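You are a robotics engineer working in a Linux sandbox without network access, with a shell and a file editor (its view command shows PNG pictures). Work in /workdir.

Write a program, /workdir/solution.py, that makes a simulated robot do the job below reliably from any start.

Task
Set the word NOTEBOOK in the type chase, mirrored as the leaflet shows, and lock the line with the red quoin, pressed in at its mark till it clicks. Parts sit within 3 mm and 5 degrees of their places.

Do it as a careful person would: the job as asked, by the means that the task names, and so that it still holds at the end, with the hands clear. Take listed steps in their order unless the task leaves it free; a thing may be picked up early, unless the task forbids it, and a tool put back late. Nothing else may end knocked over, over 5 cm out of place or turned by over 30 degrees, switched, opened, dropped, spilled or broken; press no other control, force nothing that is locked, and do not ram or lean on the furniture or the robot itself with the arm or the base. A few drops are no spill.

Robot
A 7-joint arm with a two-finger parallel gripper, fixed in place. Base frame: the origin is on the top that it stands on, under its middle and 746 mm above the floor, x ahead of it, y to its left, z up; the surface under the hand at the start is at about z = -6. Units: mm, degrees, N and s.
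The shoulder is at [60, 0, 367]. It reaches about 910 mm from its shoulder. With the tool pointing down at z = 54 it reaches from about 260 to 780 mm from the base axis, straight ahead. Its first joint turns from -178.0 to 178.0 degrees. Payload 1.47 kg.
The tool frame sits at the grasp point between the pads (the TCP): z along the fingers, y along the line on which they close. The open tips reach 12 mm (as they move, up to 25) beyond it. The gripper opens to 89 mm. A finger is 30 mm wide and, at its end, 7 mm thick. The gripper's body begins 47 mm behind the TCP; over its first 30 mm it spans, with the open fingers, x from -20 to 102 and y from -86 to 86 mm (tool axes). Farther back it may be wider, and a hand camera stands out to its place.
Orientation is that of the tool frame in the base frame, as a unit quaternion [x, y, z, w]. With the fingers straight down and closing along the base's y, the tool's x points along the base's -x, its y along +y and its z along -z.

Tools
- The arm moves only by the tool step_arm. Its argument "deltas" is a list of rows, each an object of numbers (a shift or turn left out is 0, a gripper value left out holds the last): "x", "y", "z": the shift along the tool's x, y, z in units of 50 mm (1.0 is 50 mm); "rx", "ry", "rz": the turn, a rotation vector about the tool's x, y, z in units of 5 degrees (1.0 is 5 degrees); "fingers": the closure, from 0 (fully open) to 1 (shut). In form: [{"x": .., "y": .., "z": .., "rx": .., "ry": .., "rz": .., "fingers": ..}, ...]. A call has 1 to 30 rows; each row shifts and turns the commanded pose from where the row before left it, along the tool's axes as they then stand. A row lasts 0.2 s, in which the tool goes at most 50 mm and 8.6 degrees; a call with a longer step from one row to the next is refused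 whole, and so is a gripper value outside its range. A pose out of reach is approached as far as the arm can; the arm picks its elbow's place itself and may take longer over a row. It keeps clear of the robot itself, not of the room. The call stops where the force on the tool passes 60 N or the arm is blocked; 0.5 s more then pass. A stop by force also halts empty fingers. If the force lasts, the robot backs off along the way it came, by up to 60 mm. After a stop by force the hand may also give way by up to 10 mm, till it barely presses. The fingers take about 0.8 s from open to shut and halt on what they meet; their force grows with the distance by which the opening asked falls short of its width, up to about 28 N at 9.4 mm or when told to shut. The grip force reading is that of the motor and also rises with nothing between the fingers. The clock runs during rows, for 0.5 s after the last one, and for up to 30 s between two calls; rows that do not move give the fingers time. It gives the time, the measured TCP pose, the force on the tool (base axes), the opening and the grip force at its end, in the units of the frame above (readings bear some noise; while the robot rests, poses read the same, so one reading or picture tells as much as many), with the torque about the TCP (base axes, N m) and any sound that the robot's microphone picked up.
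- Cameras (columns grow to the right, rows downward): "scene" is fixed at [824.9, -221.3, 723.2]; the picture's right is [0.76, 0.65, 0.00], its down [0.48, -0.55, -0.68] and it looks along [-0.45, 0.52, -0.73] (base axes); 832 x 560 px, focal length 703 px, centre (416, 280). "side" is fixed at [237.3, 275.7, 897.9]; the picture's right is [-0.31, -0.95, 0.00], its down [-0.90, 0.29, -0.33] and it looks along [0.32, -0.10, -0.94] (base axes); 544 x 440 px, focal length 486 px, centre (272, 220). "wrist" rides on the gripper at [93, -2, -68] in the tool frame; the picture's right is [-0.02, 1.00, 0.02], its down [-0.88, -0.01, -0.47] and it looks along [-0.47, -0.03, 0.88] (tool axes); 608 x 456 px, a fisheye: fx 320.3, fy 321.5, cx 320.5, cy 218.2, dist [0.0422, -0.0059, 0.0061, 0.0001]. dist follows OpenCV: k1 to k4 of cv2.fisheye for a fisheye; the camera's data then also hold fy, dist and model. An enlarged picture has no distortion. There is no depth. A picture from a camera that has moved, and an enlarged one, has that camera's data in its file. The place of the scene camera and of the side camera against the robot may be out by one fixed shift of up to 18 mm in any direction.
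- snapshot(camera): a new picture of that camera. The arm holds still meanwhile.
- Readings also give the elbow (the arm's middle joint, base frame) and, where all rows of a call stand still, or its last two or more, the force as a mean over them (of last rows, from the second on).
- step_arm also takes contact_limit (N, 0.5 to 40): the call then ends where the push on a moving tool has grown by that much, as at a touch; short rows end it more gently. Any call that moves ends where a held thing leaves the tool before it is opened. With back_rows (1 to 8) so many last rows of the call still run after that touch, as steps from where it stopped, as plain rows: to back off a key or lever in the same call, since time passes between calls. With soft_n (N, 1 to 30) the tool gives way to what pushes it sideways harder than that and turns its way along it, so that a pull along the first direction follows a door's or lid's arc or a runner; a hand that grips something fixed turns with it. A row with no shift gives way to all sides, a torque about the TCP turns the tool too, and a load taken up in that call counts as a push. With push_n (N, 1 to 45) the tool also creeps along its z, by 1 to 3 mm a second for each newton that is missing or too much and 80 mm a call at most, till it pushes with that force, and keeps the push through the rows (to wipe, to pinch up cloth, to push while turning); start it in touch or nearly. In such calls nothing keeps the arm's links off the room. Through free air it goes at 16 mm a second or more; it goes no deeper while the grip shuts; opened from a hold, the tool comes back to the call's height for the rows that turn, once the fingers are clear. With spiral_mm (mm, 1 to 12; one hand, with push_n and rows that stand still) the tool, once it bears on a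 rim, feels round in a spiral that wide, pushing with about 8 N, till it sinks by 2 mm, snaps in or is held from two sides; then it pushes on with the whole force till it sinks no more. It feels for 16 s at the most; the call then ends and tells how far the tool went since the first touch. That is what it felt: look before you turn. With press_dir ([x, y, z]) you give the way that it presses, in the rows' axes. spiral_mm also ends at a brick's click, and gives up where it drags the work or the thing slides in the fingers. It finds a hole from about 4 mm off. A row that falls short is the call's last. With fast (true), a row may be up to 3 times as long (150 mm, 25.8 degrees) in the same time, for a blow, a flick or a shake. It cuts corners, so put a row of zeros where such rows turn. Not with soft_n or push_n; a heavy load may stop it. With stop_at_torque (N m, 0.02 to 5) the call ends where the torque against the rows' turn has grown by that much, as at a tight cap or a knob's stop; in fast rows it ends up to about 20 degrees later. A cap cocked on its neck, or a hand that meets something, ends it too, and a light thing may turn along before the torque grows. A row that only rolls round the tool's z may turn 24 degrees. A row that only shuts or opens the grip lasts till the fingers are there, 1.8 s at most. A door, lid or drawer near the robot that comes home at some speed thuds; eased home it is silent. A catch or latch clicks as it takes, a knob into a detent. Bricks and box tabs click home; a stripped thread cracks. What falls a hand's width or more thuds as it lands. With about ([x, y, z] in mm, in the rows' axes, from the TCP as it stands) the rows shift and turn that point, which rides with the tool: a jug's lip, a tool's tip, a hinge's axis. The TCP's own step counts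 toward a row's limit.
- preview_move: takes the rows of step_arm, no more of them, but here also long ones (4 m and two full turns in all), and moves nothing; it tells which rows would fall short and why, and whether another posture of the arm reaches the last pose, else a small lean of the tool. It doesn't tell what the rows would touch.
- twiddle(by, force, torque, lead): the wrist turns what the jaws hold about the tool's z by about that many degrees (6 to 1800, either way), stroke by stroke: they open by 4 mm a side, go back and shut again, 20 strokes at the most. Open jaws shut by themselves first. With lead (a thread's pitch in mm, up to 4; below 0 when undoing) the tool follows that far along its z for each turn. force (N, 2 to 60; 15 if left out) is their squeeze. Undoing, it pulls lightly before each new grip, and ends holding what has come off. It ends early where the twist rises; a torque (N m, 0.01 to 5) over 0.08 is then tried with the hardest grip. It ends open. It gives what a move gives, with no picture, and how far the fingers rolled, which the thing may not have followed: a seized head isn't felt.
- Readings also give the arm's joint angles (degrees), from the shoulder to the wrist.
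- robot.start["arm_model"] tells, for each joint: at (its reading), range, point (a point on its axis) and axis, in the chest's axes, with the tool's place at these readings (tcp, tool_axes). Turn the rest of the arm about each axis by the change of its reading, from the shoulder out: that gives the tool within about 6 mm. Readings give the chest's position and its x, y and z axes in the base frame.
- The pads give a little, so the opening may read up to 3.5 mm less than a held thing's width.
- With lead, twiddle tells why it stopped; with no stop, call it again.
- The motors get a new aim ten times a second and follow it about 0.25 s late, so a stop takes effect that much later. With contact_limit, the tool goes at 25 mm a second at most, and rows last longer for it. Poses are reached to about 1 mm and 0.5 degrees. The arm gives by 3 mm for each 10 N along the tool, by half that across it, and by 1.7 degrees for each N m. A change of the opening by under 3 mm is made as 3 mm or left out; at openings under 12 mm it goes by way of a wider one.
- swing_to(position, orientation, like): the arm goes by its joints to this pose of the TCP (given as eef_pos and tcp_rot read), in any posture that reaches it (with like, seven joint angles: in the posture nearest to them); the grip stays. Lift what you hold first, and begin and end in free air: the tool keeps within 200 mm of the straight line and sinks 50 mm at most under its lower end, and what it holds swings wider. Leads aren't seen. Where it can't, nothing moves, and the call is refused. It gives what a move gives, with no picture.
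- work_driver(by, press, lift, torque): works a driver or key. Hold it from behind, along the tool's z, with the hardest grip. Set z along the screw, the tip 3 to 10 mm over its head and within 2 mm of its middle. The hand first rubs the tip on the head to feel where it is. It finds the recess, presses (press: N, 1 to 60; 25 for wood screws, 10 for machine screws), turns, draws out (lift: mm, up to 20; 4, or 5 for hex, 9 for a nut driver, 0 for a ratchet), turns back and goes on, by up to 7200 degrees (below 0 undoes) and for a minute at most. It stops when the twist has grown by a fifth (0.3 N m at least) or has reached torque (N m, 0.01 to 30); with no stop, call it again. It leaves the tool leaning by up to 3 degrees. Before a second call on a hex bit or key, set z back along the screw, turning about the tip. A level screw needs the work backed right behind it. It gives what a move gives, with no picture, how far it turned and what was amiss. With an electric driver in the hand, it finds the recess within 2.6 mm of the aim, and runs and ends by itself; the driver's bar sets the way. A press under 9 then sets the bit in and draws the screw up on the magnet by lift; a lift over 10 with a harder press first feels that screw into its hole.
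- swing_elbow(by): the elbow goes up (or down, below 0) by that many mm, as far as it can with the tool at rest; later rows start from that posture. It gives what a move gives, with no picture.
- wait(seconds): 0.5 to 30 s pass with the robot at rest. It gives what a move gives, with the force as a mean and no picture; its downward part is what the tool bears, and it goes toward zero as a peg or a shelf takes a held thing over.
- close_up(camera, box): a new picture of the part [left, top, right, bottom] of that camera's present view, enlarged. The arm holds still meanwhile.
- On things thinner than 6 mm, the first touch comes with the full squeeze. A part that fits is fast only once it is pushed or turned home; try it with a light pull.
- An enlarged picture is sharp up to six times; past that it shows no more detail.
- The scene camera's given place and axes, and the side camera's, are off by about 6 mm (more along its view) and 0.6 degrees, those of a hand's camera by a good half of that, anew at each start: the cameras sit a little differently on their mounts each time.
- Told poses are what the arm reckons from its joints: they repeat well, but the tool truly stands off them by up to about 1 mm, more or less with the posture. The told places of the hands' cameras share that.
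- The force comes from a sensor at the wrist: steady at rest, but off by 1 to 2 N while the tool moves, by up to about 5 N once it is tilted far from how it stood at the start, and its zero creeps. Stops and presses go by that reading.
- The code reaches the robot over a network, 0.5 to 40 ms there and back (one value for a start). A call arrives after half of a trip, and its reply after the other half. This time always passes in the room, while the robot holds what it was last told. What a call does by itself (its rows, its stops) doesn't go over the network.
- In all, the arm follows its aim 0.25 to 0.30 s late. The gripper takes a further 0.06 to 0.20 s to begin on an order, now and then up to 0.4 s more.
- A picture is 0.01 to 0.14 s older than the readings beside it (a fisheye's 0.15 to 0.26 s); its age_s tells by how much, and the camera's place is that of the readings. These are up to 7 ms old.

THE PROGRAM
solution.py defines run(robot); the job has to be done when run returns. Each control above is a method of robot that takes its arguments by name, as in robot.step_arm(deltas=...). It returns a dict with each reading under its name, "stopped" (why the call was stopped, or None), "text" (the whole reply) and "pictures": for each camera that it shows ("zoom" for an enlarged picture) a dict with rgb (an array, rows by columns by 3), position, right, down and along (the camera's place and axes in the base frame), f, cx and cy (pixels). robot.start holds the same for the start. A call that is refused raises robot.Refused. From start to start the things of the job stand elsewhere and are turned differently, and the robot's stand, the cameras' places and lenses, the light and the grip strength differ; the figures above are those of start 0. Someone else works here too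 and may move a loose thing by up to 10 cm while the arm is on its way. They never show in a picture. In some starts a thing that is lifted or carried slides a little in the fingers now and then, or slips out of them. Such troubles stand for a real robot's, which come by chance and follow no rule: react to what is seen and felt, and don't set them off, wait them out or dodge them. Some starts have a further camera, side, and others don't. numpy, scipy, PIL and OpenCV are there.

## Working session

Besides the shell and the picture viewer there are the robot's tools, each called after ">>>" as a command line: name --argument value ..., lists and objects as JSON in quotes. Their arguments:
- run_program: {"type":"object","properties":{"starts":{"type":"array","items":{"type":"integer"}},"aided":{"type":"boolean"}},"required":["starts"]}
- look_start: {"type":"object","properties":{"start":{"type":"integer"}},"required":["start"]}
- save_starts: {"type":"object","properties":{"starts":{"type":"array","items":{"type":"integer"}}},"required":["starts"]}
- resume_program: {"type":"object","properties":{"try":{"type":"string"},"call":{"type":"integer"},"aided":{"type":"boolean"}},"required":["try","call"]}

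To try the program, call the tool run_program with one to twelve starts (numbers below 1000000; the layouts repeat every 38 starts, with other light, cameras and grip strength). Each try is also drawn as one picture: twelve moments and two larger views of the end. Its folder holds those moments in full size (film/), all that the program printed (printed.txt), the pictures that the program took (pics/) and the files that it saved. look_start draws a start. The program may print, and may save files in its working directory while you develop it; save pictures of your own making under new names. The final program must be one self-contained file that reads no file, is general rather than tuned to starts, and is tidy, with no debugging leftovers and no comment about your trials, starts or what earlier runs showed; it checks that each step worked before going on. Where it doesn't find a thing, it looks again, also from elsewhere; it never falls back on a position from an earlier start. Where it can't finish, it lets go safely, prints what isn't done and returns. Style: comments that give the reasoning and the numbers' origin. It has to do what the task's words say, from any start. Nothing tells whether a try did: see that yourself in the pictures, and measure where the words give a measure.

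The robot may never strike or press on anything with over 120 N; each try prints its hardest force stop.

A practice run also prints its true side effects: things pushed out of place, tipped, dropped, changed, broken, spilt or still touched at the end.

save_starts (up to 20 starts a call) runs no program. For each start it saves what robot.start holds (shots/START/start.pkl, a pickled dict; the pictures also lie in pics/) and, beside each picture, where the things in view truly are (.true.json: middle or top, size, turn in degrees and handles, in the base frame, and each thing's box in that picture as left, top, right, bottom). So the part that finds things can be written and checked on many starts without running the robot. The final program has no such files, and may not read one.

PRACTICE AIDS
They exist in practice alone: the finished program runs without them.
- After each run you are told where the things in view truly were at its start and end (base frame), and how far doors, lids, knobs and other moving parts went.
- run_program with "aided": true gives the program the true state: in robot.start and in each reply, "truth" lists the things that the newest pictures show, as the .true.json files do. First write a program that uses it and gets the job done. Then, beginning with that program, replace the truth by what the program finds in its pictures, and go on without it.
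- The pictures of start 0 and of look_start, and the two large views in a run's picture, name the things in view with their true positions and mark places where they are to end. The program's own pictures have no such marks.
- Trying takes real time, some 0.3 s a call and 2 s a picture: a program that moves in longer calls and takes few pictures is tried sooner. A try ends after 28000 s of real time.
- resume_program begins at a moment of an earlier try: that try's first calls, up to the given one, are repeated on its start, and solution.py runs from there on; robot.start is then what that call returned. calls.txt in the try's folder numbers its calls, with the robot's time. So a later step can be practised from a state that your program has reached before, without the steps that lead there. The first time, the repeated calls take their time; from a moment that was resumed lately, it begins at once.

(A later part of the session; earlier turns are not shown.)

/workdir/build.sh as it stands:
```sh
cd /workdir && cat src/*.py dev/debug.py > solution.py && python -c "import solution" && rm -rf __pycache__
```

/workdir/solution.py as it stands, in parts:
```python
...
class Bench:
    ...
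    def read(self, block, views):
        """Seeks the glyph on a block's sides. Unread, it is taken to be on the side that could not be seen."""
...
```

```bash
cd /workdir && ls && wc -l src/*.py dev/debug.py && sh build.sh && python -c "import ast;ast.parse(open('solution.py').read());print('ok')" && ls runs 2>/dev/null | tail -15
```

```text
build.sh
dev
pics
runs
shots
solution.py
src
start0
    14 src/00_head.py
   111 src/10_geom.py
   120 src/20_view.py
   130 src/30_chase.py
   350 src/40_pieces.py
   104 src/45_survey.py
   342 src/50_arm.py
   245 src/60_bench.py
   157 src/70_grasp.py
   324 src/80_job.py
    75 dev/debug.py
  1972 total
ok
016_start148
016_start151
016_start35
019_start122
019_start124
019_start125
019_start126
019_start151
019_start2017
019_start2018
019_start2019
019_start2021
019_start2023
019_start2030
019_start2031
```

```bash
cd /workdir && cat src/00_head.py src/10_geom.py src/20_view.py
```

```text
"""Sets NOTEBOOK, mirrored, in the type chase and locks the line with the red quoin."""
import contextlib
import copy
import dataclasses
import functools
import itertools
import re

import cv2
import numpy as np
from scipy.spatial import cKDTree
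from scipy.spatial.transform import Rotation


# ------------------------------------------------------------------ geometry

UP = np.array([0.0, 0.0, 1.0])
BOTH = np.array([-1.0, 1.0])


def turn(axis, degrees):
    """Rotation matrix (or a stack of them) about the axis 'x', 'y' or 'z'."""
    return Rotation.from_rotvec(np.multiply.outer(degrees, np.eye(3)['xyz'.index(axis)]), degrees=True).as_matrix()


def spin(vector):
    """Rotation matrix of a rotation vector in degrees."""
    return Rotation.from_rotvec(vector, degrees=True).as_matrix()


def spin_of(matrix):
    return Rotation.from_matrix(matrix).as_rotvec(degrees=True)


def norm(v):
    return np.linalg.norm(v, axis=-1)


def unit(v):
    return np.asarray(v) / (norm(v)[..., None] + 1e-12)


def bearing_of(v):
    return np.degrees(np.arctan2(v[1], v[0]))


class Pose:
    """A rigid placement: world = R @ local + p."""

    def __init__(self, p=(0, 0, 0), R=None):
        self.p = np.array(p, float)
        self.R = np.eye(3) if R is None else np.array(R, float)

    def __matmul__(self, other):
        return Pose(self.R @ other.p + self.p, self.R @ other.R)

    def __call__(self, points):
        return np.asarray(points, float) @ self.R.T + self.p

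    def local(self, points):
        return (np.asarray(points, float) - self.p) @ self.R

    def inverse(self):
        return Pose(-self.p @ self.R, self.R.T)

    def shifted(self, by):
        return Pose(self.p + by, self.R)

    def nudged(self, x):
        """Shifted by x[:3] and turned by x[3:6], both in its own axes."""
        return self @ Pose(x[:3], spin(x[3:6]))

    def angle_to(self, other):
        return norm(spin_of(self.R.T @ other.R))

    @property
    def yaw(self):
        return bearing_of(self.R[:, 0])


def outline(x0, x1, y0, y1, z, pitch):
    """Points along a level rectangle, corners left out, and its anticlockwise direction at each."""
    corners = np.array([[x0, y0, z], [x1, y0, z], [x1, y1, z], [x0, y1, z]], float)
    points, along = [], []
    for a, b in zip(corners, np.roll(corners, -1, 0)):
        n = max(4, int(norm(b - a) / pitch))
        points.append(a + np.outer(np.arange(1, n + 1) / (n + 1), b - a))
        along.append(np.tile(unit(b - a), (n, 1)))
    return np.vstack(points), np.vstack(along)


class Box:
    """A cuboid, by the pose of its middle and its half sizes."""

    def __init__(self, pose, half):
        self.pose, self.half = pose, np.array(half, float)

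    @classmethod
    def spanning(cls, frame, x, y, z):
        low, high = np.transpose([x, y, z])
        return cls(frame @ Pose((low + high) / 2), (high - low) / 2)

    def distance(self, points):
        d = abs(self.pose.local(points)) - self.half
        return norm(np.maximum(d, 0)) + np.minimum(d.max(-1), 0)

    def hides(self, eye, points, margin=0):
        """Which points it covers, grown by margin, for someone looking from eye."""
        start = self.pose.local(points)
        way = self.pose.local(eye) - start
        share = (np.multiply.outer(BOTH, self.half + margin)[:, None] - start) / np.where(way == 0, 1e-9, way)
        return np.maximum(share.min(0).max(-1), 0) < np.minimum(share.max(0).min(-1), 1)

    def gap(self, p, R, middles, halves):
        """For each frame (p, R): the least gap to the cuboids fixed in it, by separating axes."""
        mine = self.pose.R.T @ R
        theirs = np.broadcast_to(np.eye(3), mine.shape)
        crossed = np.cross(mine[:, :, None], theirs[:, None]).reshape(-1, 9, 3)
        axes = unit(np.concatenate([mine, theirs, crossed + 1e-6], 1))
        middle = (self.pose.p - p)[:, :, None]
        apart = abs(axes @ (R.transpose(0, 2, 1) @ middle) - axes @ middles.T)
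        own = abs(axes @ mine.transpose(0, 2, 1)) @ self.half
        return (apart - own[..., None] - abs(axes) @ halves.T).max(1).min(1)


# ------------------------------------------------------------------ pictures

class View:
    """A picture with its camera; mount corrects the told place of the camera, in its own axes."""

    def __init__(self, picture, mount=np.zeros(6)):
        self.rgb = np.asarray(picture['rgb'], np.float32)
        axes = np.column_stack([picture[k] for k in ('right', 'down', 'along')])
        self.told = Pose(picture['position'], Rotation.from_matrix(axes).as_matrix())
        self.pose = self.told.nudged(mount)
        self.f = np.array([picture['f'], picture.get('fy', picture['f'])])
        self.centre = np.array([picture['cx'], picture['cy']]) - 0.5
        self.dist = picture['dist'] if picture.get('model') == 'fisheye' else None
        self.size = np.array(self.rgb.shape[1::-1])
        self.screens = []       # Boxes known to be in the picture, which hide what is behind them

    def project(self, points, camera=None):
        c = (camera or self.pose).local(points)
        if self.dist is None:
            return c[..., :2] / np.maximum(c[..., 2:], 1.0) * self.f + self.centre
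        t = np.arctan2(norm(c[..., :2]), c[..., 2])
        t = t * (1 + sum(k * t ** (2 * i + 2) for i, k in enumerate(self.dist)))
        return unit(c[..., :2]) * t[..., None] * self.f + self.centre

    def rays(self, pixels):
        """Directions of sight, for pictures without distortion."""
        xy = (np.asarray(pixels, float) - self.centre) / self.f
        return unit(np.concatenate([xy, np.ones_like(xy[..., :1])], -1)) @ self.pose.R.T

    def at_height(self, pixels, z):
        d = self.rays(pixels)
        return self.pose.p + d * (z - self.pose.p[2]) / np.minimum(d[..., 2:], -1e-3)

    def holds(self, pixels, margin=0):
        return ((pixels >= margin) & (pixels <= self.size - 1 - margin)).all(-1)

    def hidden(self, points):
        return np.any([~self.holds(self.project(points))] + [box.hides(self.pose.p, points, 0.3) for box in self.screens], 0)

    def px_per_mm(self, point):
        return self.f[0] / max(self.pose.local(point)[2], 1.0)

    def flat(self, plane, half_x, half_y, step):
        """The picture laid on a pose's xy plane (columns along x, rows along y), and where it reaches."""
        x, y = np.meshgrid(ticks(half_x, step), ticks(half_y, step))
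        pixels = self.project(plane(np.dstack([x, y, 0 * x])))
        blur = 0.35 * step * self.f[0] / norm(plane.p - self.pose.p)
        low = np.clip(pixels.min((0, 1)) - 10, 0, self.size - 2).astype(int)
        high = np.clip(pixels.max((0, 1)) + 10, low + 2, self.size).astype(int)
        part = self.rgb[low[1]:high[1], low[0]:high[0]]
        return sample(cv2.GaussianBlur(part, (0, 0), max(blur, 0.2)), pixels - low), self.holds(pixels)


def ticks(half, step):
    n = int(round(half / step))
    return np.arange(-n, n + 1) * step


def sample(image, pixels):
    """Bilinear look-up at a rows x columns x 2 array of pixel places."""
    return cv2.remap(image, pixels.astype(np.float32), None, cv2.INTER_LINEAR, borderMode=cv2.BORDER_REPLICATE)


# Colour cues are ratios or logarithms, so that the light's strength drops out; the added
# constants keep the grain of dark pixels from counting.
def lightness(rgb):
    return np.log(rgb.mean(-1) + 15)


def redness(rgb):
    return (rgb[..., 0] - rgb[..., 1]) / (rgb[..., 0] + rgb[..., 1] + 20)


def warmth(rgb):
    return (rgb[..., 0] - rgb[..., 2]) / (rgb[..., 0] + rgb[..., 2] + 20)


def find_edges(view, points, along, reach, cue=None):
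    """Seeks the picture's edge within reach (mm) across each model point.

    With a cue, the edge has to fall in it toward the outside of an anticlockwise outline;
    without, any change of colour will do. Gives pixel places, normals and the steps' sizes.
    """
    pixels = view.project(points)
    tangent = unit(view.project(points + 0.5 * along) - pixels)
    normal = tangent[:, ::-1] * [-1, 1]
    span = max(3, int(reach * view.px_per_mm(points.mean(0))))
    offsets = np.arange(-span - 2, span + 3)
    line = pixels[:, None] + offsets[:, None] * normal[:, None]
    colours = np.mean([sample(view.rgb, line + k * tangent[:, None]) for k in (-3, -1.5, 0, 1.5, 3)], 0)
    profile = np.sqrt(colours + 8) / 5 if cue is None else cue(colours)[..., None]
    step = (profile[:, :-4] + profile[:, 1:-3] - profile[:, 3:-1] - profile[:, 4:]) / 2
    step = norm(step) if cue is None else step[..., 0]
    peak = (step[:, 1:-1] >= step[:, :-2]) & (step[:, 1:-1] >= step[:, 2:])
    merit = np.sqrt(np.maximum(step[:, 1:-1], 0)) * peak * (1 - 0.5 * (offsets[3:-3] / span) ** 2)
    best, row = merit.argmax(1) + 1, np.arange(len(points))
    a, b, c = step[row, best - 1], step[row, best], step[row, best + 1]
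    shift = offsets[best + 2] + np.clip(0.5 * (c - a) / np.maximum(2 * b - a - c, 1e-6), -1, 1)
    found = pixels + shift[:, None] * normal
    return found, normal, b * (merit.max(1) > 0) * view.holds(found, 4) * view.holds(pixels, 4)


def misfit(view, points, found, normal, size, least, camera=None):
    """How far (mm) the points lie off those of the edges found for them whose size is over least."""
    return ((view.project(points, camera) - found) * normal).sum(1)[size > least] / view.px_per_mm(points.mean(0))


def robust_step(residuals, x, prior, spread, soft):
    """Gauss-Newton with Cauchy weights of width soft; prior +- spread holds the unknowns."""
    r0 = residuals(x)
    h = 1e-2 * np.minimum(spread, 1.0)
    J = np.column_stack([(residuals(x + d) - r0) / hi for d, hi in zip(np.diag(h), h)])
    dx = np.zeros_like(x)
    for _ in range(6):
        w = 1 / (soft ** 2 + (r0 + J @ dx) ** 2)
        dx = -np.linalg.solve((J.T * w) @ J + np.diag(spread ** -2.0),
                              (J.T * w) @ r0 + (x - prior) / spread ** 2)
    return x + dx
```

>>> run_program --starts '[2032,2033,2037,2000,2001,2003,2005,2006,2009,2010,2012,2020]' --aided true

```text
start 2032: the program ran to its end; ended at 589 s after 471 calls; force stops 0; side effects: type d1 was pushed out of place; picture: runs/020_start2032/film.png
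truly, at the start (base frame, mm): letter n type middle [236.0, 274.0, 16.0], turned -179.0 degrees; letter o type middle [687.0, 319.0, 16.0], turned -85.0 degrees; letter t type middle [703.0, 60.0, 6.0], turned 112.0 degrees; letter e type middle [222.0, 236.0, 16.0], turned 5.0 degrees; letter b type middle [646.0, 323.0, 16.0], turned 143.0 degrees; letter o type middle [741.0, 305.0, 16.0], turned -66.0 degrees; letter o type middle [589.0, 235.0, 16.0], turned -19.0 degrees; letter k type middle [309.0, 96.0, 6.0], turned -47.0 degrees; locking quoin middle [507.0, 355.0, 3.0], turned -168.0 degrees; letter l type middle [282.0, 213.0, 17.0], turned 2.0 degrees; letter d type middle [284.0, 276.0, 15.0], turned 2.0 degrees; letter p type middle [668.0, 225.0, 16.0], turned 2.0 degrees; letter a type middle [188.0, 272.0, 16.0], turned 2.0 degrees; leaflet middle [401.0, 482.0, 119.0], turned 4.0 degrees
truly, at the end (base frame, mm): letter n type middle [522.0, 222.0, 29.0], turned -178.0 degrees; letter o type middle [419.0, 218.0, 29.0], turned 2.0 degrees; letter t type middle [487.0, 220.0, 29.0], turned 2.0 degrees; letter e type middle [472.0, 220.0, 29.0], turned 2.0 degrees; letter b type middle [457.0, 220.0, 29.0], turned 2.0 degrees; letter o type middle [741.0, 305.0, 16.0], turned -66.0 degrees; letter o type middle [504.0, 221.0, 29.0], turned 2.0 degrees; letter k type middle [401.0, 218.0, 29.0], turned 2.0 degrees; locking quoin middle [383.0, 217.0, 35.0], turned -179.0 degrees; letter d type middle [439.0, 219.0, 28.0], turned -88.0 degrees; leaflet middle [401.0, 482.0, 119.0], turned 4.0 degrees; letter l type middle [282.0, 213.0, 17.0], turned 2.0 degrees; letter p type middle [668.0, 225.0, 16.0], turned 2.0 degrees; letter a type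 middle [188.0, 272.0, 16.0], turned 2.0 degrees
Looking again: O is not where it was.
NOTEBOOK is set and the quoin has clicked home.

start 2033: the program ran to its end; ended at 519 s after 396 calls; force stops 0; side effects: none; picture: runs/020_start2033/film.png
truly, at the start (base frame, mm): letter n type middle [606.0, 204.0, 17.0], turned 48.0 degrees; letter o type middle [573.0, 255.0, 7.0], turned -25.0 degrees; letter t type middle [742.0, 138.0, 17.0], turned 141.0 degrees; letter e type middle [212.0, 146.0, 17.0], turned -133.0 degrees; letter b type middle [239.0, 184.0, 17.0], turned -2.0 degrees; letter o type middle [719.0, 198.0, 17.0], turned 34.0 degrees; letter o type middle [545.0, 101.0, 16.0], turned -19.0 degrees; letter k type middle [259.0, -78.0, 7.0], turned -50.0 degrees; locking quoin middle [419.0, 216.0, 3.0], turned 178.0 degrees; letter l type middle [285.0, 119.0, 17.0], turned -2.0 degrees; letter d type middle [287.0, 183.0, 17.0], turned -2.0 degrees; letter a type middle [191.0, 186.0, 18.0], turned -2.0 degrees; letter p type middle [667.0, 106.0, 17.0], turned -2.0 degrees; leaflet middle [461.0, 399.0, 138.0], turned -2.0 degrees
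truly, at the end (base frame, mm): letter n type middle [515.0, 114.0, 27.0], turned -2.0 degrees; letter o type middle [439.0, 116.0, 27.0], turned 178.0 degrees; letter t type middle [483.0, 114.0, 27.0], turned -2.0 degrees; letter e type middle [469.0, 115.0, 27.0], turned -2.0 degrees; letter b type middle [455.0, 115.0, 27.0], turned -2.0 degrees; letter o type middle [422.0, 116.0, 27.0], turned -2.0 degrees; letter o type middle [498.0, 113.0, 27.0], turned 178.0 degrees; letter k type middle [405.0, 117.0, 27.0], turned -2.0 degrees; locking quoin middle [388.0, 117.0, 33.0], turned -2.0 degrees; letter d type middle [287.0, 183.0, 17.0], turned -2.0 degrees; letter l type middle [285.0, 119.0, 17.0], turned -2.0 degrees; leaflet middle [461.0, 399.0, 138.0], turned -2.0 degrees; letter p type middle [667.0, 106.0, 17.0], turned -2.0 degrees; letter a type middle [191.0, 186.0, 18.0], turned -2.0 degrees
NOTEBOOK is set and the quoin has clicked home.

start 2037: the program ran to its end; ended at 533 s after 420 calls; force stops 0; side effects: none; picture: runs/020_start2037/film.png
truly, at the start (base frame, mm): letter n type middle [513.0, 449.0, 10.0], turned 20.0 degrees; letter o type middle [650.0, 396.0, 20.0], turned 96.0 degrees; letter t type middle [706.0, 337.0, 20.0], turned -70.0 degrees; letter e type middle [183.0, 267.0, 20.0], turned 4.0 degrees; letter b type middle [227.0, 428.0, 10.0], turned -62.0 degrees; letter o type middle [691.0, 458.0, 10.0], turned -124.0 degrees; letter o type middle [578.0, 333.0, 20.0], turned 96.0 degrees; letter k type middle [231.0, 271.0, 20.0], turned 4.0 degrees; locking quoin middle [445.0, 396.0, 6.0], turned 106.0 degrees; letter l type middle [279.0, 275.0, 19.0], turned 4.0 degrees; letter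 p type middle [660.0, 304.0, 20.0], turned 4.0 degrees; letter d type middle [274.0, 339.0, 20.0], turned 4.0 degrees; leaflet middle [438.0, 572.0, 127.0], turned 5.0 degrees; letter a type middle [178.0, 331.0, 20.0], turned 4.0 degrees
truly, at the end (base frame, mm): letter n type middle [519.0, 295.0, 34.0], turned 4.0 degrees; letter o type middle [431.0, 289.0, 34.0], turned 4.0 degrees; letter t type middle [481.0, 293.0, 34.0], turned 4.0 degrees; letter e type middle [466.0, 292.0, 34.0], turned 4.0 degrees; letter b type middle [449.0, 290.0, 34.0], turned 4.0 degrees; letter o type middle [411.0, 287.0, 34.0], turned -176.0 degrees; letter o type middle [499.0, 294.0, 34.0], turned -176.0 degrees; letter k type middle [391.0, 286.0, 34.0], turned 4.0 degrees; locking quoin middle [372.0, 284.0, 41.0], turned 4.0 degrees; letter l type middle [279.0, 275.0, 19.0], turned 4.0 degrees; letter d type middle [274.0, 339.0, 20.0], turned 4.0 degrees; letter a type middle [178.0, 331.0, 20.0], turned 4.0 degrees; leaflet middle [438.0, 572.0, 127.0], turned 5.0 degrees; letter p type middle [660.0, 304.0, 20.0], turned 4.0 degrees
NOTEBOOK is set and the quoin has clicked home.

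start 2000: the program ran to its end; ended at 486 s after 399 calls; force stops 0; side effects: none; picture: runs/020_start2000/film.png
truly, at the start (base frame, mm): letter n type middle [612.0, -130.0, 10.0], turned -153.0 degrees; letter o type middle [668.0, -214.0, 20.0], turned 31.0 degrees; letter t type middle [648.0, -425.0, 10.0], turned -78.0 degrees; letter e type middle [307.0, 74.0, 20.0], turned -46.0 degrees; letter b type middle [366.0, 66.0, 20.0], turned -47.0 degrees; letter o type middle [756.0, -222.0, 10.0], turned 89.0 degrees; letter o type middle [418.0, -288.0, 10.0], turned 78.0 degrees; letter k type middle [268.0, -160.0, 10.0], turned 87.0 degrees; locking quoin middle [509.0, -42.0, 7.0], turned 56.0 degrees; letter l type middle [350.0, -11.0, 20.0], turned -51.0 degrees; letter d type middle [399.0, 31.0, 21.0], turned -47.0 degrees; letter p type middle [615.0, -291.0, 20.0], turned -47.0 degrees; letter a type middle [334.0, 102.0, 20.0], turned -42.0 degrees; leaflet middle [626.0, 80.0, 128.0], turned -38.0 degrees
truly, at the end (base frame, mm): letter n type middle [515.0, -181.0, 32.0], turned 133.0 degrees; letter o type middle [460.0, -124.0, 32.0], turned -47.0 degrees; letter t type middle [491.0, -157.0, 32.0], turned -47.0 degrees; letter e type middle [482.0, -146.0, 32.0], turned -47.0 degrees; letter b type middle [472.0, -136.0, 32.0], turned -47.0 degrees; letter o type middle [448.0, -110.0, 32.0], turned -47.0 degrees; letter o type middle [503.0, -169.0, 32.0], turned 133.0 degrees; letter k type middle [435.0, -98.0, 32.0], turned -47.0 degrees; locking quoin middle [423.0, -85.0, 38.0], turned 133.0 degrees; letter d type middle [399.0, 31.0, 21.0], turned -47.0 degrees; leaflet middle [626.0, 80.0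, 128.0], turned -38.0 degrees; letter l type middle [350.0, -11.0, 20.0], turned -51.0 degrees; letter p type middle [615.0, -291.0, 20.0], turned -47.0 degrees; letter a type middle [334.0, 102.0, 20.0], turned -42.0 degrees
NOTEBOOK is set and the quoin has clicked home.

start 2001: the program crashed; ended at 828 s after 675 calls; force stops 0; side effects: none; picture: runs/020_start2001/film.png
truly, at the start (base frame, mm): letter n type middle [490.0, 437.0, 9.0], turned 112.0 degrees; letter o type middle [572.0, 376.0, 19.0], turned 4.0 degrees; letter t type middle [548.0, 228.0, 9.0], turned 33.0 degrees; letter e type middle [260.0, 103.0, 9.0], turned -56.0 degrees; letter b type middle [128.0, 367.0, 19.0], turned 102.0 degrees; letter o type middle [643.0, 406.0, 19.0], turned 45.0 degrees; letter o type middle [374.0, 344.0, 19.0], turned -60.0 degrees; letter k type middle [162.0, 308.0, 19.0], turned 1.0 degrees; locking quoin middle [295.0, 426.0, 6.0], turned -15.0 degrees; letter p type middle [576.0, 312.0, 19.0], turned 4.0 degrees; letter l type middle [196.0, 283.0, 19.0], turned 4.0 degrees; letter d type middle [191.0, 347.0, 19.0], turned 4.0 degrees; leaflet middle [371.0, 580.0, 134.0], turned 0.0 degrees
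truly, at the end (base frame, mm): letter n type middle [431.0, 303.0, 32.0], turned 4.0 degrees; letter o type middle [348.0, 296.0, 32.0], turned 4.0 degrees; letter t type middle [396.0, 300.0, 32.0], turned 4.0 degrees; letter e type middle [381.0, 299.0, 32.0], turned 4.0 degrees; letter b type middle [366.0, 298.0, 32.0], turned 4.0 degrees; letter o type middle [329.0, 295.0, 32.0], turned 4.0 degrees; letter o type middle [413.0, 302.0, 32.0], turned 4.0 degrees; letter k type middle [307.0, 293.0, 32.0], turned 4.0 degrees; locking quoin middle [295.0, 426.0, 6.0], turned -15.0 degrees; letter l type middle [196.0, 283.0, 19.0], turned 4.0 degrees; letter d type middle [191.0, 347.0, 19.0], turned 4.0 degrees; letter a type middle [95.0, 339.0, 20.0], turned 4.0 degrees; letter p type middle [576.0, 312.0, 19.0], turned 4.0 degrees; leaflet middle [371.0, 580.0, 134.0], turned 0.0 degrees
Looking again: N slipped out of the fingers.
Looking again: K slipped out of the fingers.
Looking again: K was not found.
Looking again: K was not found.
Looking again: K was not found.
Looking again: K was not found.
Looking again: K was not found.
Traceback (most recent call last):
  File "solution.py", line 1968, in run
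    try: _run(W())
         ~~~~^^^^^
  File "solution.py", line 1892, in run
    compositor.work()
    ~~~~~~~~~~~~~~~^^
  File "solution.py", line 1876, in work
    self.proofread()
    ~~~~~~~~~~~~~~^^
  File "solution.py", line 1939, in g
    try: r=f(s,*a,**k)
           ~^^^^^^^^^^
  File "solution.py", line 1627, in proofread
    if bench.recheck(piece, view) is None:
       ~~~~~~~~~~~~~^^^^^^^^^^^^^
  File "solution.py", line 1409, in recheck
    sure, seen = find_again(piece, self.screened(view, piece.pose.p))
                 ~~~~~~~~~~^^^^^^^^^^^^^^^^^^^^^^^^^^^^^^^^^^^^^^^^^^
  File "solution.py", line 1961, in find_again
    r=fa(p,v,tool); L('= again',S['pic'],round(r[0],2),pcs(r[1]),'d',r[1] and loc(r[1].pose.p)-loc(p.pose.p),tr(r[1]))
  File "solution.py", line 719, in find_again
    return max(fits, key=lambda fit: fit[0] - piece.pose.angle_to(fit[1].pose) / 150)
  File "solution.py", line 719, in <lambda>
    return max(fits, key=lambda fit: fit[0] - piece.pose.angle_to(fit[1].pose) / 150)
                                                                  ^^^^^^^^^^^
AttributeError: 'NoneType' object has no attribute 'pose'

start 2003: the program ran to its end; ended at 725 s after 574 calls; force stops 0; side effects: none; picture: runs/020_start2003/film.png
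truly, at the start (base frame, mm): letter n type middle [555.0, 374.0, 6.0], turned 13.0 degrees; letter o type middle [538.0, 330.0, 6.0], turned 11.0 degrees; letter t type middle [720.0, 246.0, 16.0], turned 1.0 degrees; letter e type middle [207.0, 269.0, 16.0], turned -15.0 degrees; letter b type middle [235.0, 307.0, 16.0], turned -4.0 degrees; letter o type middle [612.0, 374.0, 6.0], turned -24.0 degrees; letter o type middle [487.0, 293.0, 6.0], turned -8.0 degrees; letter k type middle [324.0, 77.0, 6.0], turned -8.0 degrees; locking quoin middle [485.0, 340.0, 3.0], turned -33.0 degrees; letter l type middle [279.0, 240.0, 17.0], turned -4.0 degrees; letter d type middle [284.0, 303.0, 17.0], turned -4.0 degrees; letter a type middle [188.0, 310.0, 16.0], turned -4.0 degrees
truly, at the end (base frame, mm): letter n type middle [510.0, 226.0, 27.0], turned -4.0 degrees; letter o type middle [493.0, 227.0, 27.0], turned -4.0 degrees; letter t type middle [477.0, 228.0, 27.0], turned -4.0 degrees; letter e type middle [464.0, 229.0, 27.0], turned -4.0 degrees; letter b type middle [450.0, 230.0, 27.0], turned -4.0 degrees; letter o type middle [416.0, 232.0, 27.0], turned 176.0 degrees; letter o type middle [433.0, 231.0, 27.0], turned -4.0 degrees; letter k type middle [399.0, 233.0, 27.0], turned -4.0 degrees; locking quoin middle [382.0, 235.0, 33.0], turned 176.0 degrees; letter l type middle [279.0, 240.0, 17.0], turned -4.0 degrees; letter d type middle [284.0, 303.0, 17.0], turned -4.0 degrees; letter a type middle [188.0, 310.0, 16.0], turned -4.0 degrees; letter p type middle [661.0, 214.0, 17.0], turned -4.0 degrees; leaflet middle [512.0, 516.0, 121.0], turned -4.0 degrees
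Looking again: T slipped out of the fingers.
Looking again: T slipped out of the fingers.
Looking again: O slipped out of the fingers.
NOTEBOOK is set and the quoin has clicked home.

start 2005: the program ran to its end; ended at 531 s after 411 calls; force stops 0; side effects: none; picture: runs/020_start2005/film.png
truly, at the start (base frame, mm): letter n type middle [477.0, 301.0, 6.0], turned 32.0 degrees; letter o type middle [652.0, 290.0, 6.0], turned 162.0 degrees; letter t type middle [699.0, 99.0, 5.0], turned -26.0 degrees; letter e type middle [213.0, 201.0, 16.0], turned -4.0 degrees; letter b type middle [231.0, 349.0, 6.0], turned -74.0 degrees; letter o type middle [743.0, 198.0, 16.0], turned 73.0 degrees; letter o type middle [646.0, 110.0, 4.0], turned -80.0 degrees; letter k type middle [226.0, 116.0, 6.0], turned 170.0 degrees; locking quoin middle [407.0, 279.0, 3.0], turned -139.0 degrees; leaflet middle [433.0, 469.0, 123.0], turned -1.0 degrees; letter d type middle [314.0, 259.0, 16.0], turned -4.0 degrees; letter l type middle [309.0, 195.0, 16.0], turned -4.0 degrees; letter a type middle [218.0, 265.0, 15.0], turned -4.0 degrees; letter p type middle [690.0, 168.0, 15.0], turned -4.0 degrees
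truly, at the end (base frame, mm): letter n type middle [544.0, 181.0, 28.0], turned -4.0 degrees; letter o type middle [462.0, 186.0, 28.0], turned 176.0 degrees; letter t type middle [509.0, 183.0, 28.0], turned -4.0 degrees; letter e type middle [495.0, 184.0, 28.0], turned -4.0 degrees; letter b type middle [480.0, 185.0, 28.0], turned -4.0 degrees; letter o type middle [443.0, 187.0, 28.0], turned -4.0 degrees; letter o type middle [526.0, 182.0, 28.0], turned -4.0 degrees; letter k type middle [425.0, 189.0, 28.0], turned -4.0 degrees; locking quoin middle [407.0, 190.0, 35.0], turned 176.0 degrees; letter l type middle [309.0, 195.0, 16.0], turned -4.0 degrees; letter d type middle [314.0, 259.0, 16.0], turned -4.0 degrees; letter a type middle [218.0, 265.0, 15.0], turned -4.0 degrees; leaflet middle [433.0, 469.0, 123.0], turned -1.0 degrees; letter p type middle [690.0, 168.0, 15.0], turned -4.0 degrees
NOTEBOOK is set and the quoin has clicked home.

start 2006: the program ran to its end; ended at 617 s after 496 calls; force stops 0; side effects: none; picture: runs/020_start2006/film.png
truly, at the start (base frame, mm): letter n type middle [528.0, 188.0, 2.0], turned -155.0 degrees; letter o type middle [615.0, 258.0, 15.0], turned -116.0 degrees; letter t type middle [729.0, 118.0, 5.0], turned -47.0 degrees; letter e type middle [166.0, 215.0, 15.0], turned -7.0 degrees; letter b type middle [207.0, 323.0, 2.0], turned 106.0 degrees; letter o type middle [753.0, 206.0, 5.0], turned -67.0 degrees; letter o type middle [551.0, 58.0, 5.0], turned -11.0 degrees; letter k type middle [261.0, 84.0, 5.0], turned 23.0 degrees; locking quoin middle [431.0, 279.0, 2.0], turned 136.0 degrees; letter p type middle [622.0, 165.0, 16.0], turned 0.0 degrees; leaflet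 middle [333.0, 452.0, 126.0], turned -1.0 degrees; letter d type middle [242.0, 254.0, 15.0], turned -4.0 degrees; letter l type middle [238.0, 190.0, 16.0], turned -4.0 degrees; letter a type middle [146.0, 260.0, 15.0], turned -4.0 degrees; stamping foil roll middle [806.0, 404.0, 52.0], turned -32.0 degrees
truly, at the end (base frame, mm): letter n type middle [470.0, 177.0, 26.0], turned -4.0 degrees; letter o type middle [392.0, 182.0, 26.0], turned 176.0 degrees; letter t type middle [437.0, 180.0, 26.0], turned -4.0 degrees; letter e type middle [423.0, 181.0, 26.0], turned -4.0 degrees; letter b type middle [408.0, 181.0, 26.0], turned -4.0 degrees; letter o type middle [374.0, 183.0, 26.0], turned 176.0 degrees; letter o type middle [453.0, 179.0, 26.0], turned -4.0 degrees; letter k type middle [356.0, 185.0, 26.0], turned -4.0 degrees; locking quoin middle [339.0, 186.0, 33.0], turned 175.0 degrees; letter d type middle [242.0, 254.0, 15.0], turned -4.0 degrees; letter l type middle [238.0, 190.0, 16.0], turned -4.0 degrees; leaflet middle [333.0, 452.0, 126.0], turned -1.0 degrees; letter p type middle [622.0, 165.0, 16.0], turned 0.0 degrees; letter a type middle [146.0, 260.0, 15.0], turned -4.0 degrees
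NOTEBOOK is set and the quoin has clicked home.

start 2009: the program ran to its end; ended at 616 s after 472 calls; force stops 0; side effects: none; picture: runs/020_start2009/film.png
truly, at the start (base frame, mm): letter n type middle [447.0, 338.0, 2.0], turned -11.0 degrees; letter o type middle [586.0, 361.0, 0.0], turned 93.0 degrees; letter t type middle [770.0, 319.0, 2.0], turned -143.0 degrees; letter e type middle [200.0, 275.0, 12.0], turned -5.0 degrees; letter b type middle [192.0, 348.0, -1.0], turned 122.0 degrees; letter o type middle [645.0, 427.0, 2.0], turned 92.0 degrees; letter o type middle [530.0, 216.0, 13.0], turned -48.0 degrees; letter k type middle [230.0, 152.0, 1.0], turned 153.0 degrees; locking quoin middle [372.0, 311.0, -1.0], turned -161.0 degrees; leaflet middle [346.0, 490.0, 117.0], turned -1.0 degrees; letter d type middle [250.0, 278.0, 11.0], turned 3.0 degrees; letter a type middle [155.0, 273.0, 13.0], turned 3.0 degrees; letter l type middle [252.0, 214.0, 12.0], turned -2.0 degrees
truly, at the end (base frame, mm): letter n type middle [490.0, 226.0, 25.0], turned 3.0 degrees; letter o type middle [406.0, 222.0, 25.0], turned -177.0 degrees; letter t type middle [454.0, 224.0, 25.0], turned 3.0 degrees; letter e type middle [439.0, 223.0, 25.0], turned 3.0 degrees; letter b type middle [424.0, 223.0, 25.0], turned 3.0 degrees; letter o type middle [387.0, 221.0, 25.0], turned 3.0 degrees; letter o type middle [471.0, 225.0, 25.0], turned -177.0 degrees; letter k type middle [368.0, 220.0, 25.0], turned 3.0 degrees; locking quoin middle [350.0, 220.0, 31.0], turned -178.0 degrees; letter d type middle [250.0, 278.0, 11.0], turned 3.0 degrees; letter l type middle [252.0, 214.0, 12.0], turned -2.0 degrees; leaflet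 middle [346.0, 490.0, 117.0], turned -1.0 degrees; letter p type middle [635.0, 230.0, 12.0], turned 3.0 degrees; letter a type middle [155.0, 273.0, 13.0], turned 3.0 degrees
NOTEBOOK is set and the quoin has clicked home.

start 2010: the program ran to its end; ended at 655 s after 518 calls; force stops 0; side effects: none; picture: runs/020_start2010/film.png
truly, at the start (base frame, mm): letter n type middle [597.0, 454.0, 2.0], turned 153.0 degrees; letter o type middle [611.0, 419.0, 0.0], turned -156.0 degrees; letter t type middle [251.0, 319.0, 12.0], turned 97.0 degrees; letter e type middle [207.0, 280.0, 12.0], turned 3.0 degrees; letter b type middle [347.0, 450.0, 2.0], turned -140.0 degrees; letter o type middle [707.0, 397.0, 12.0], turned 134.0 degrees; letter o type middle [593.0, 294.0, 8.0], turned -124.0 degrees; letter k type middle [733.0, 269.0, 12.0], turned 151.0 degrees; locking quoin middle [557.0, 378.0, -1.0], turned -115.0 degrees; letter a type middle [204.0, 344.0, 12.0], turned 3.0 degrees; letter d type middle [300.0, 348.0, 12.0], turned 3.0 degrees; letter l type middle [305.0, 284.0, 11.0], turned -1.0 degrees; leaflet middle [422.0, 582.0, 113.0], turned 0.0 degrees
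truly, at the end (base frame, mm): letter n type middle [538.0, 297.0, 25.0], turned -177.0 degrees; letter o type middle [456.0, 293.0, 25.0], turned 3.0 degrees; letter t type middle [503.0, 296.0, 25.0], turned 3.0 degrees; letter e type middle [488.0, 295.0, 25.0], turned 3.0 degrees; letter b type middle [473.0, 294.0, 25.0], turned 3.0 degrees; letter o type middle [437.0, 292.0, 25.0], turned 3.0 degrees; letter o type middle [520.0, 296.0, 25.0], turned -177.0 degrees; letter k type middle [418.0, 291.0, 25.0], turned 3.0 degrees; locking quoin middle [400.0, 291.0, 31.0], turned -177.0 degrees; letter d type middle [300.0, 348.0, 12.0], turned 3.0 degrees; letter l type middle [305.0, 284.0, 11.0], turned -1.0 degrees; leaflet middle [422.0, 582.0, 113.0], turned 0.0 degrees; letter a type middle [204.0, 344.0, 12.0], turned 3.0 degrees; letter p type middle [686.0, 301.0, 12.0], turned 5.0 degrees
Looking again: the fingers did not shut squarely on quoin.
NOTEBOOK is set and the quoin has clicked home.

start 2012: the program ran to its end; ended at 544 s after 428 calls; force stops 0; side effects: none; picture: runs/020_start2012/film.png
truly, at the start (base frame, mm): letter n type middle [375.0, -397.0, 9.0], turned 172.0 degrees; letter o type middle [444.0, -628.0, 9.0], turned 46.0 degrees; letter t type middle [276.0, -682.0, 5.0], turned -115.0 degrees; letter e type middle [289.0, -102.0, 19.0], turned -87.0 degrees; letter b type middle [456.0, -81.0, 9.0], turned 168.0 degrees; letter o type middle [393.0, -655.0, 19.0], turned -166.0 degrees; letter o type middle [327.0, -507.0, 19.0], turned 114.0 degrees; letter k type middle [328.0, -143.0, 19.0], turned 162.0 degrees; locking quoin middle [439.0, -310.0, 6.0], turned 5.0 degrees; letter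 a type middle [354.0, -102.0, 19.0], turned -89.0 degrees; letter d type middle [356.0, -198.0, 19.0], turned -89.0 degrees; letter l type middle [292.0, -199.0, 20.0], turned -89.0 degrees; leaflet middle [571.0, -379.0, 128.0], turned -90.0 degrees
truly, at the end (base frame, mm): letter n type middle [297.0, -433.0, 31.0], turned 91.0 degrees; letter o type middle [296.0, -353.0, 31.0], turned 91.0 degrees; letter t type middle [296.0, -399.0, 31.0], turned -89.0 degrees; letter e type middle [296.0, -384.0, 31.0], turned -89.0 degrees; letter b type middle [296.0, -370.0, 31.0], turned -89.0 degrees; letter o type middle [295.0, -334.0, 31.0], turned -89.0 degrees; letter o type middle [297.0, -415.0, 31.0], turned 91.0 degrees; letter k type middle [295.0, -317.0, 31.0], turned -89.0 degrees; locking quoin middle [295.0, -299.0, 37.0], turned 91.0 degrees; letter l type middle [292.0, -199.0, 20.0], turned -89.0 degrees; letter d type middle [356.0, -198.0, 19.0], turned -89.0 degrees; letter a type middle [354.0, -102.0, 19.0], turned -89.0 degrees; leaflet middle [571.0, -379.0, 128.0], turned -90.0 degrees; letter p type middle [296.0, -584.0, 20.0], turned -85.0 degrees
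NOTEBOOK is set and the quoin has clicked home.

start 2020: the program ran to its end; ended at 542 s after 421 calls; force stops 0; side effects: none; picture: runs/020_start2020/film.png
truly, at the start (base frame, mm): letter n type middle [639.0, 167.0, 13.0], turned -49.0 degrees; letter o type middle [606.0, 269.0, 3.0], turned 97.0 degrees; letter t type middle [783.0, 114.0, 13.0], turned 23.0 degrees; letter e type middle [231.0, 147.0, 13.0], turned -3.0 degrees; letter b type middle [288.0, 261.0, 2.0], turned -159.0 degrees; letter o type middle [838.0, 286.0, 3.0], turned 35.0 degrees; letter o type middle [670.0, 88.0, 13.0], turned -80.0 degrees; letter k type middle [275.0, 172.0, 13.0], turned 11.0 degrees; locking quoin middle [402.0, 238.0, 0.0], turned -101.0 degrees; leaflet middle [502.0, 424.0, 132.0], turned -3.0 degrees; letter d type middle [330.0, 206.0, 14.0], turned -3.0 degrees; letter a type middle [234.0, 211.0, 13.0], turned -3.0 degrees; letter l type middle [326.0, 142.0, 14.0], turned -3.0 degrees
truly, at the end (base frame, mm): letter n type middle [558.0, 131.0, 24.0], turned -3.0 degrees; letter o type middle [541.0, 132.0, 24.0], turned -3.0 degrees; letter t type middle [525.0, 133.0, 24.0], turned -3.0 degrees; letter e type middle [511.0, 134.0, 24.0], turned -3.0 degrees; letter b type middle [497.0, 135.0, 24.0], turned -3.0 degrees; letter o type middle [463.0, 136.0, 24.0], turned -3.0 degrees; letter o type middle [480.0, 135.0, 24.0], turned 177.0 degrees; letter k type middle [446.0, 137.0, 24.0], turned -3.0 degrees; locking quoin middle [429.0, 138.0, 30.0], turned -3.0 degrees; letter d type middle [330.0, 206.0, 14.0], turned -3.0 degrees; letter l type middle [326.0, 142.0, 14.0], turned -3.0 degrees; leaflet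 middle [502.0, 424.0, 132.0], turned -3.0 degrees; letter p type middle [708.0, 120.0, 13.0], turned -3.0 degrees; letter a type middle [234.0, 211.0, 13.0], turned -3.0 degrees
NOTEBOOK is set and the quoin has clicked home.
```

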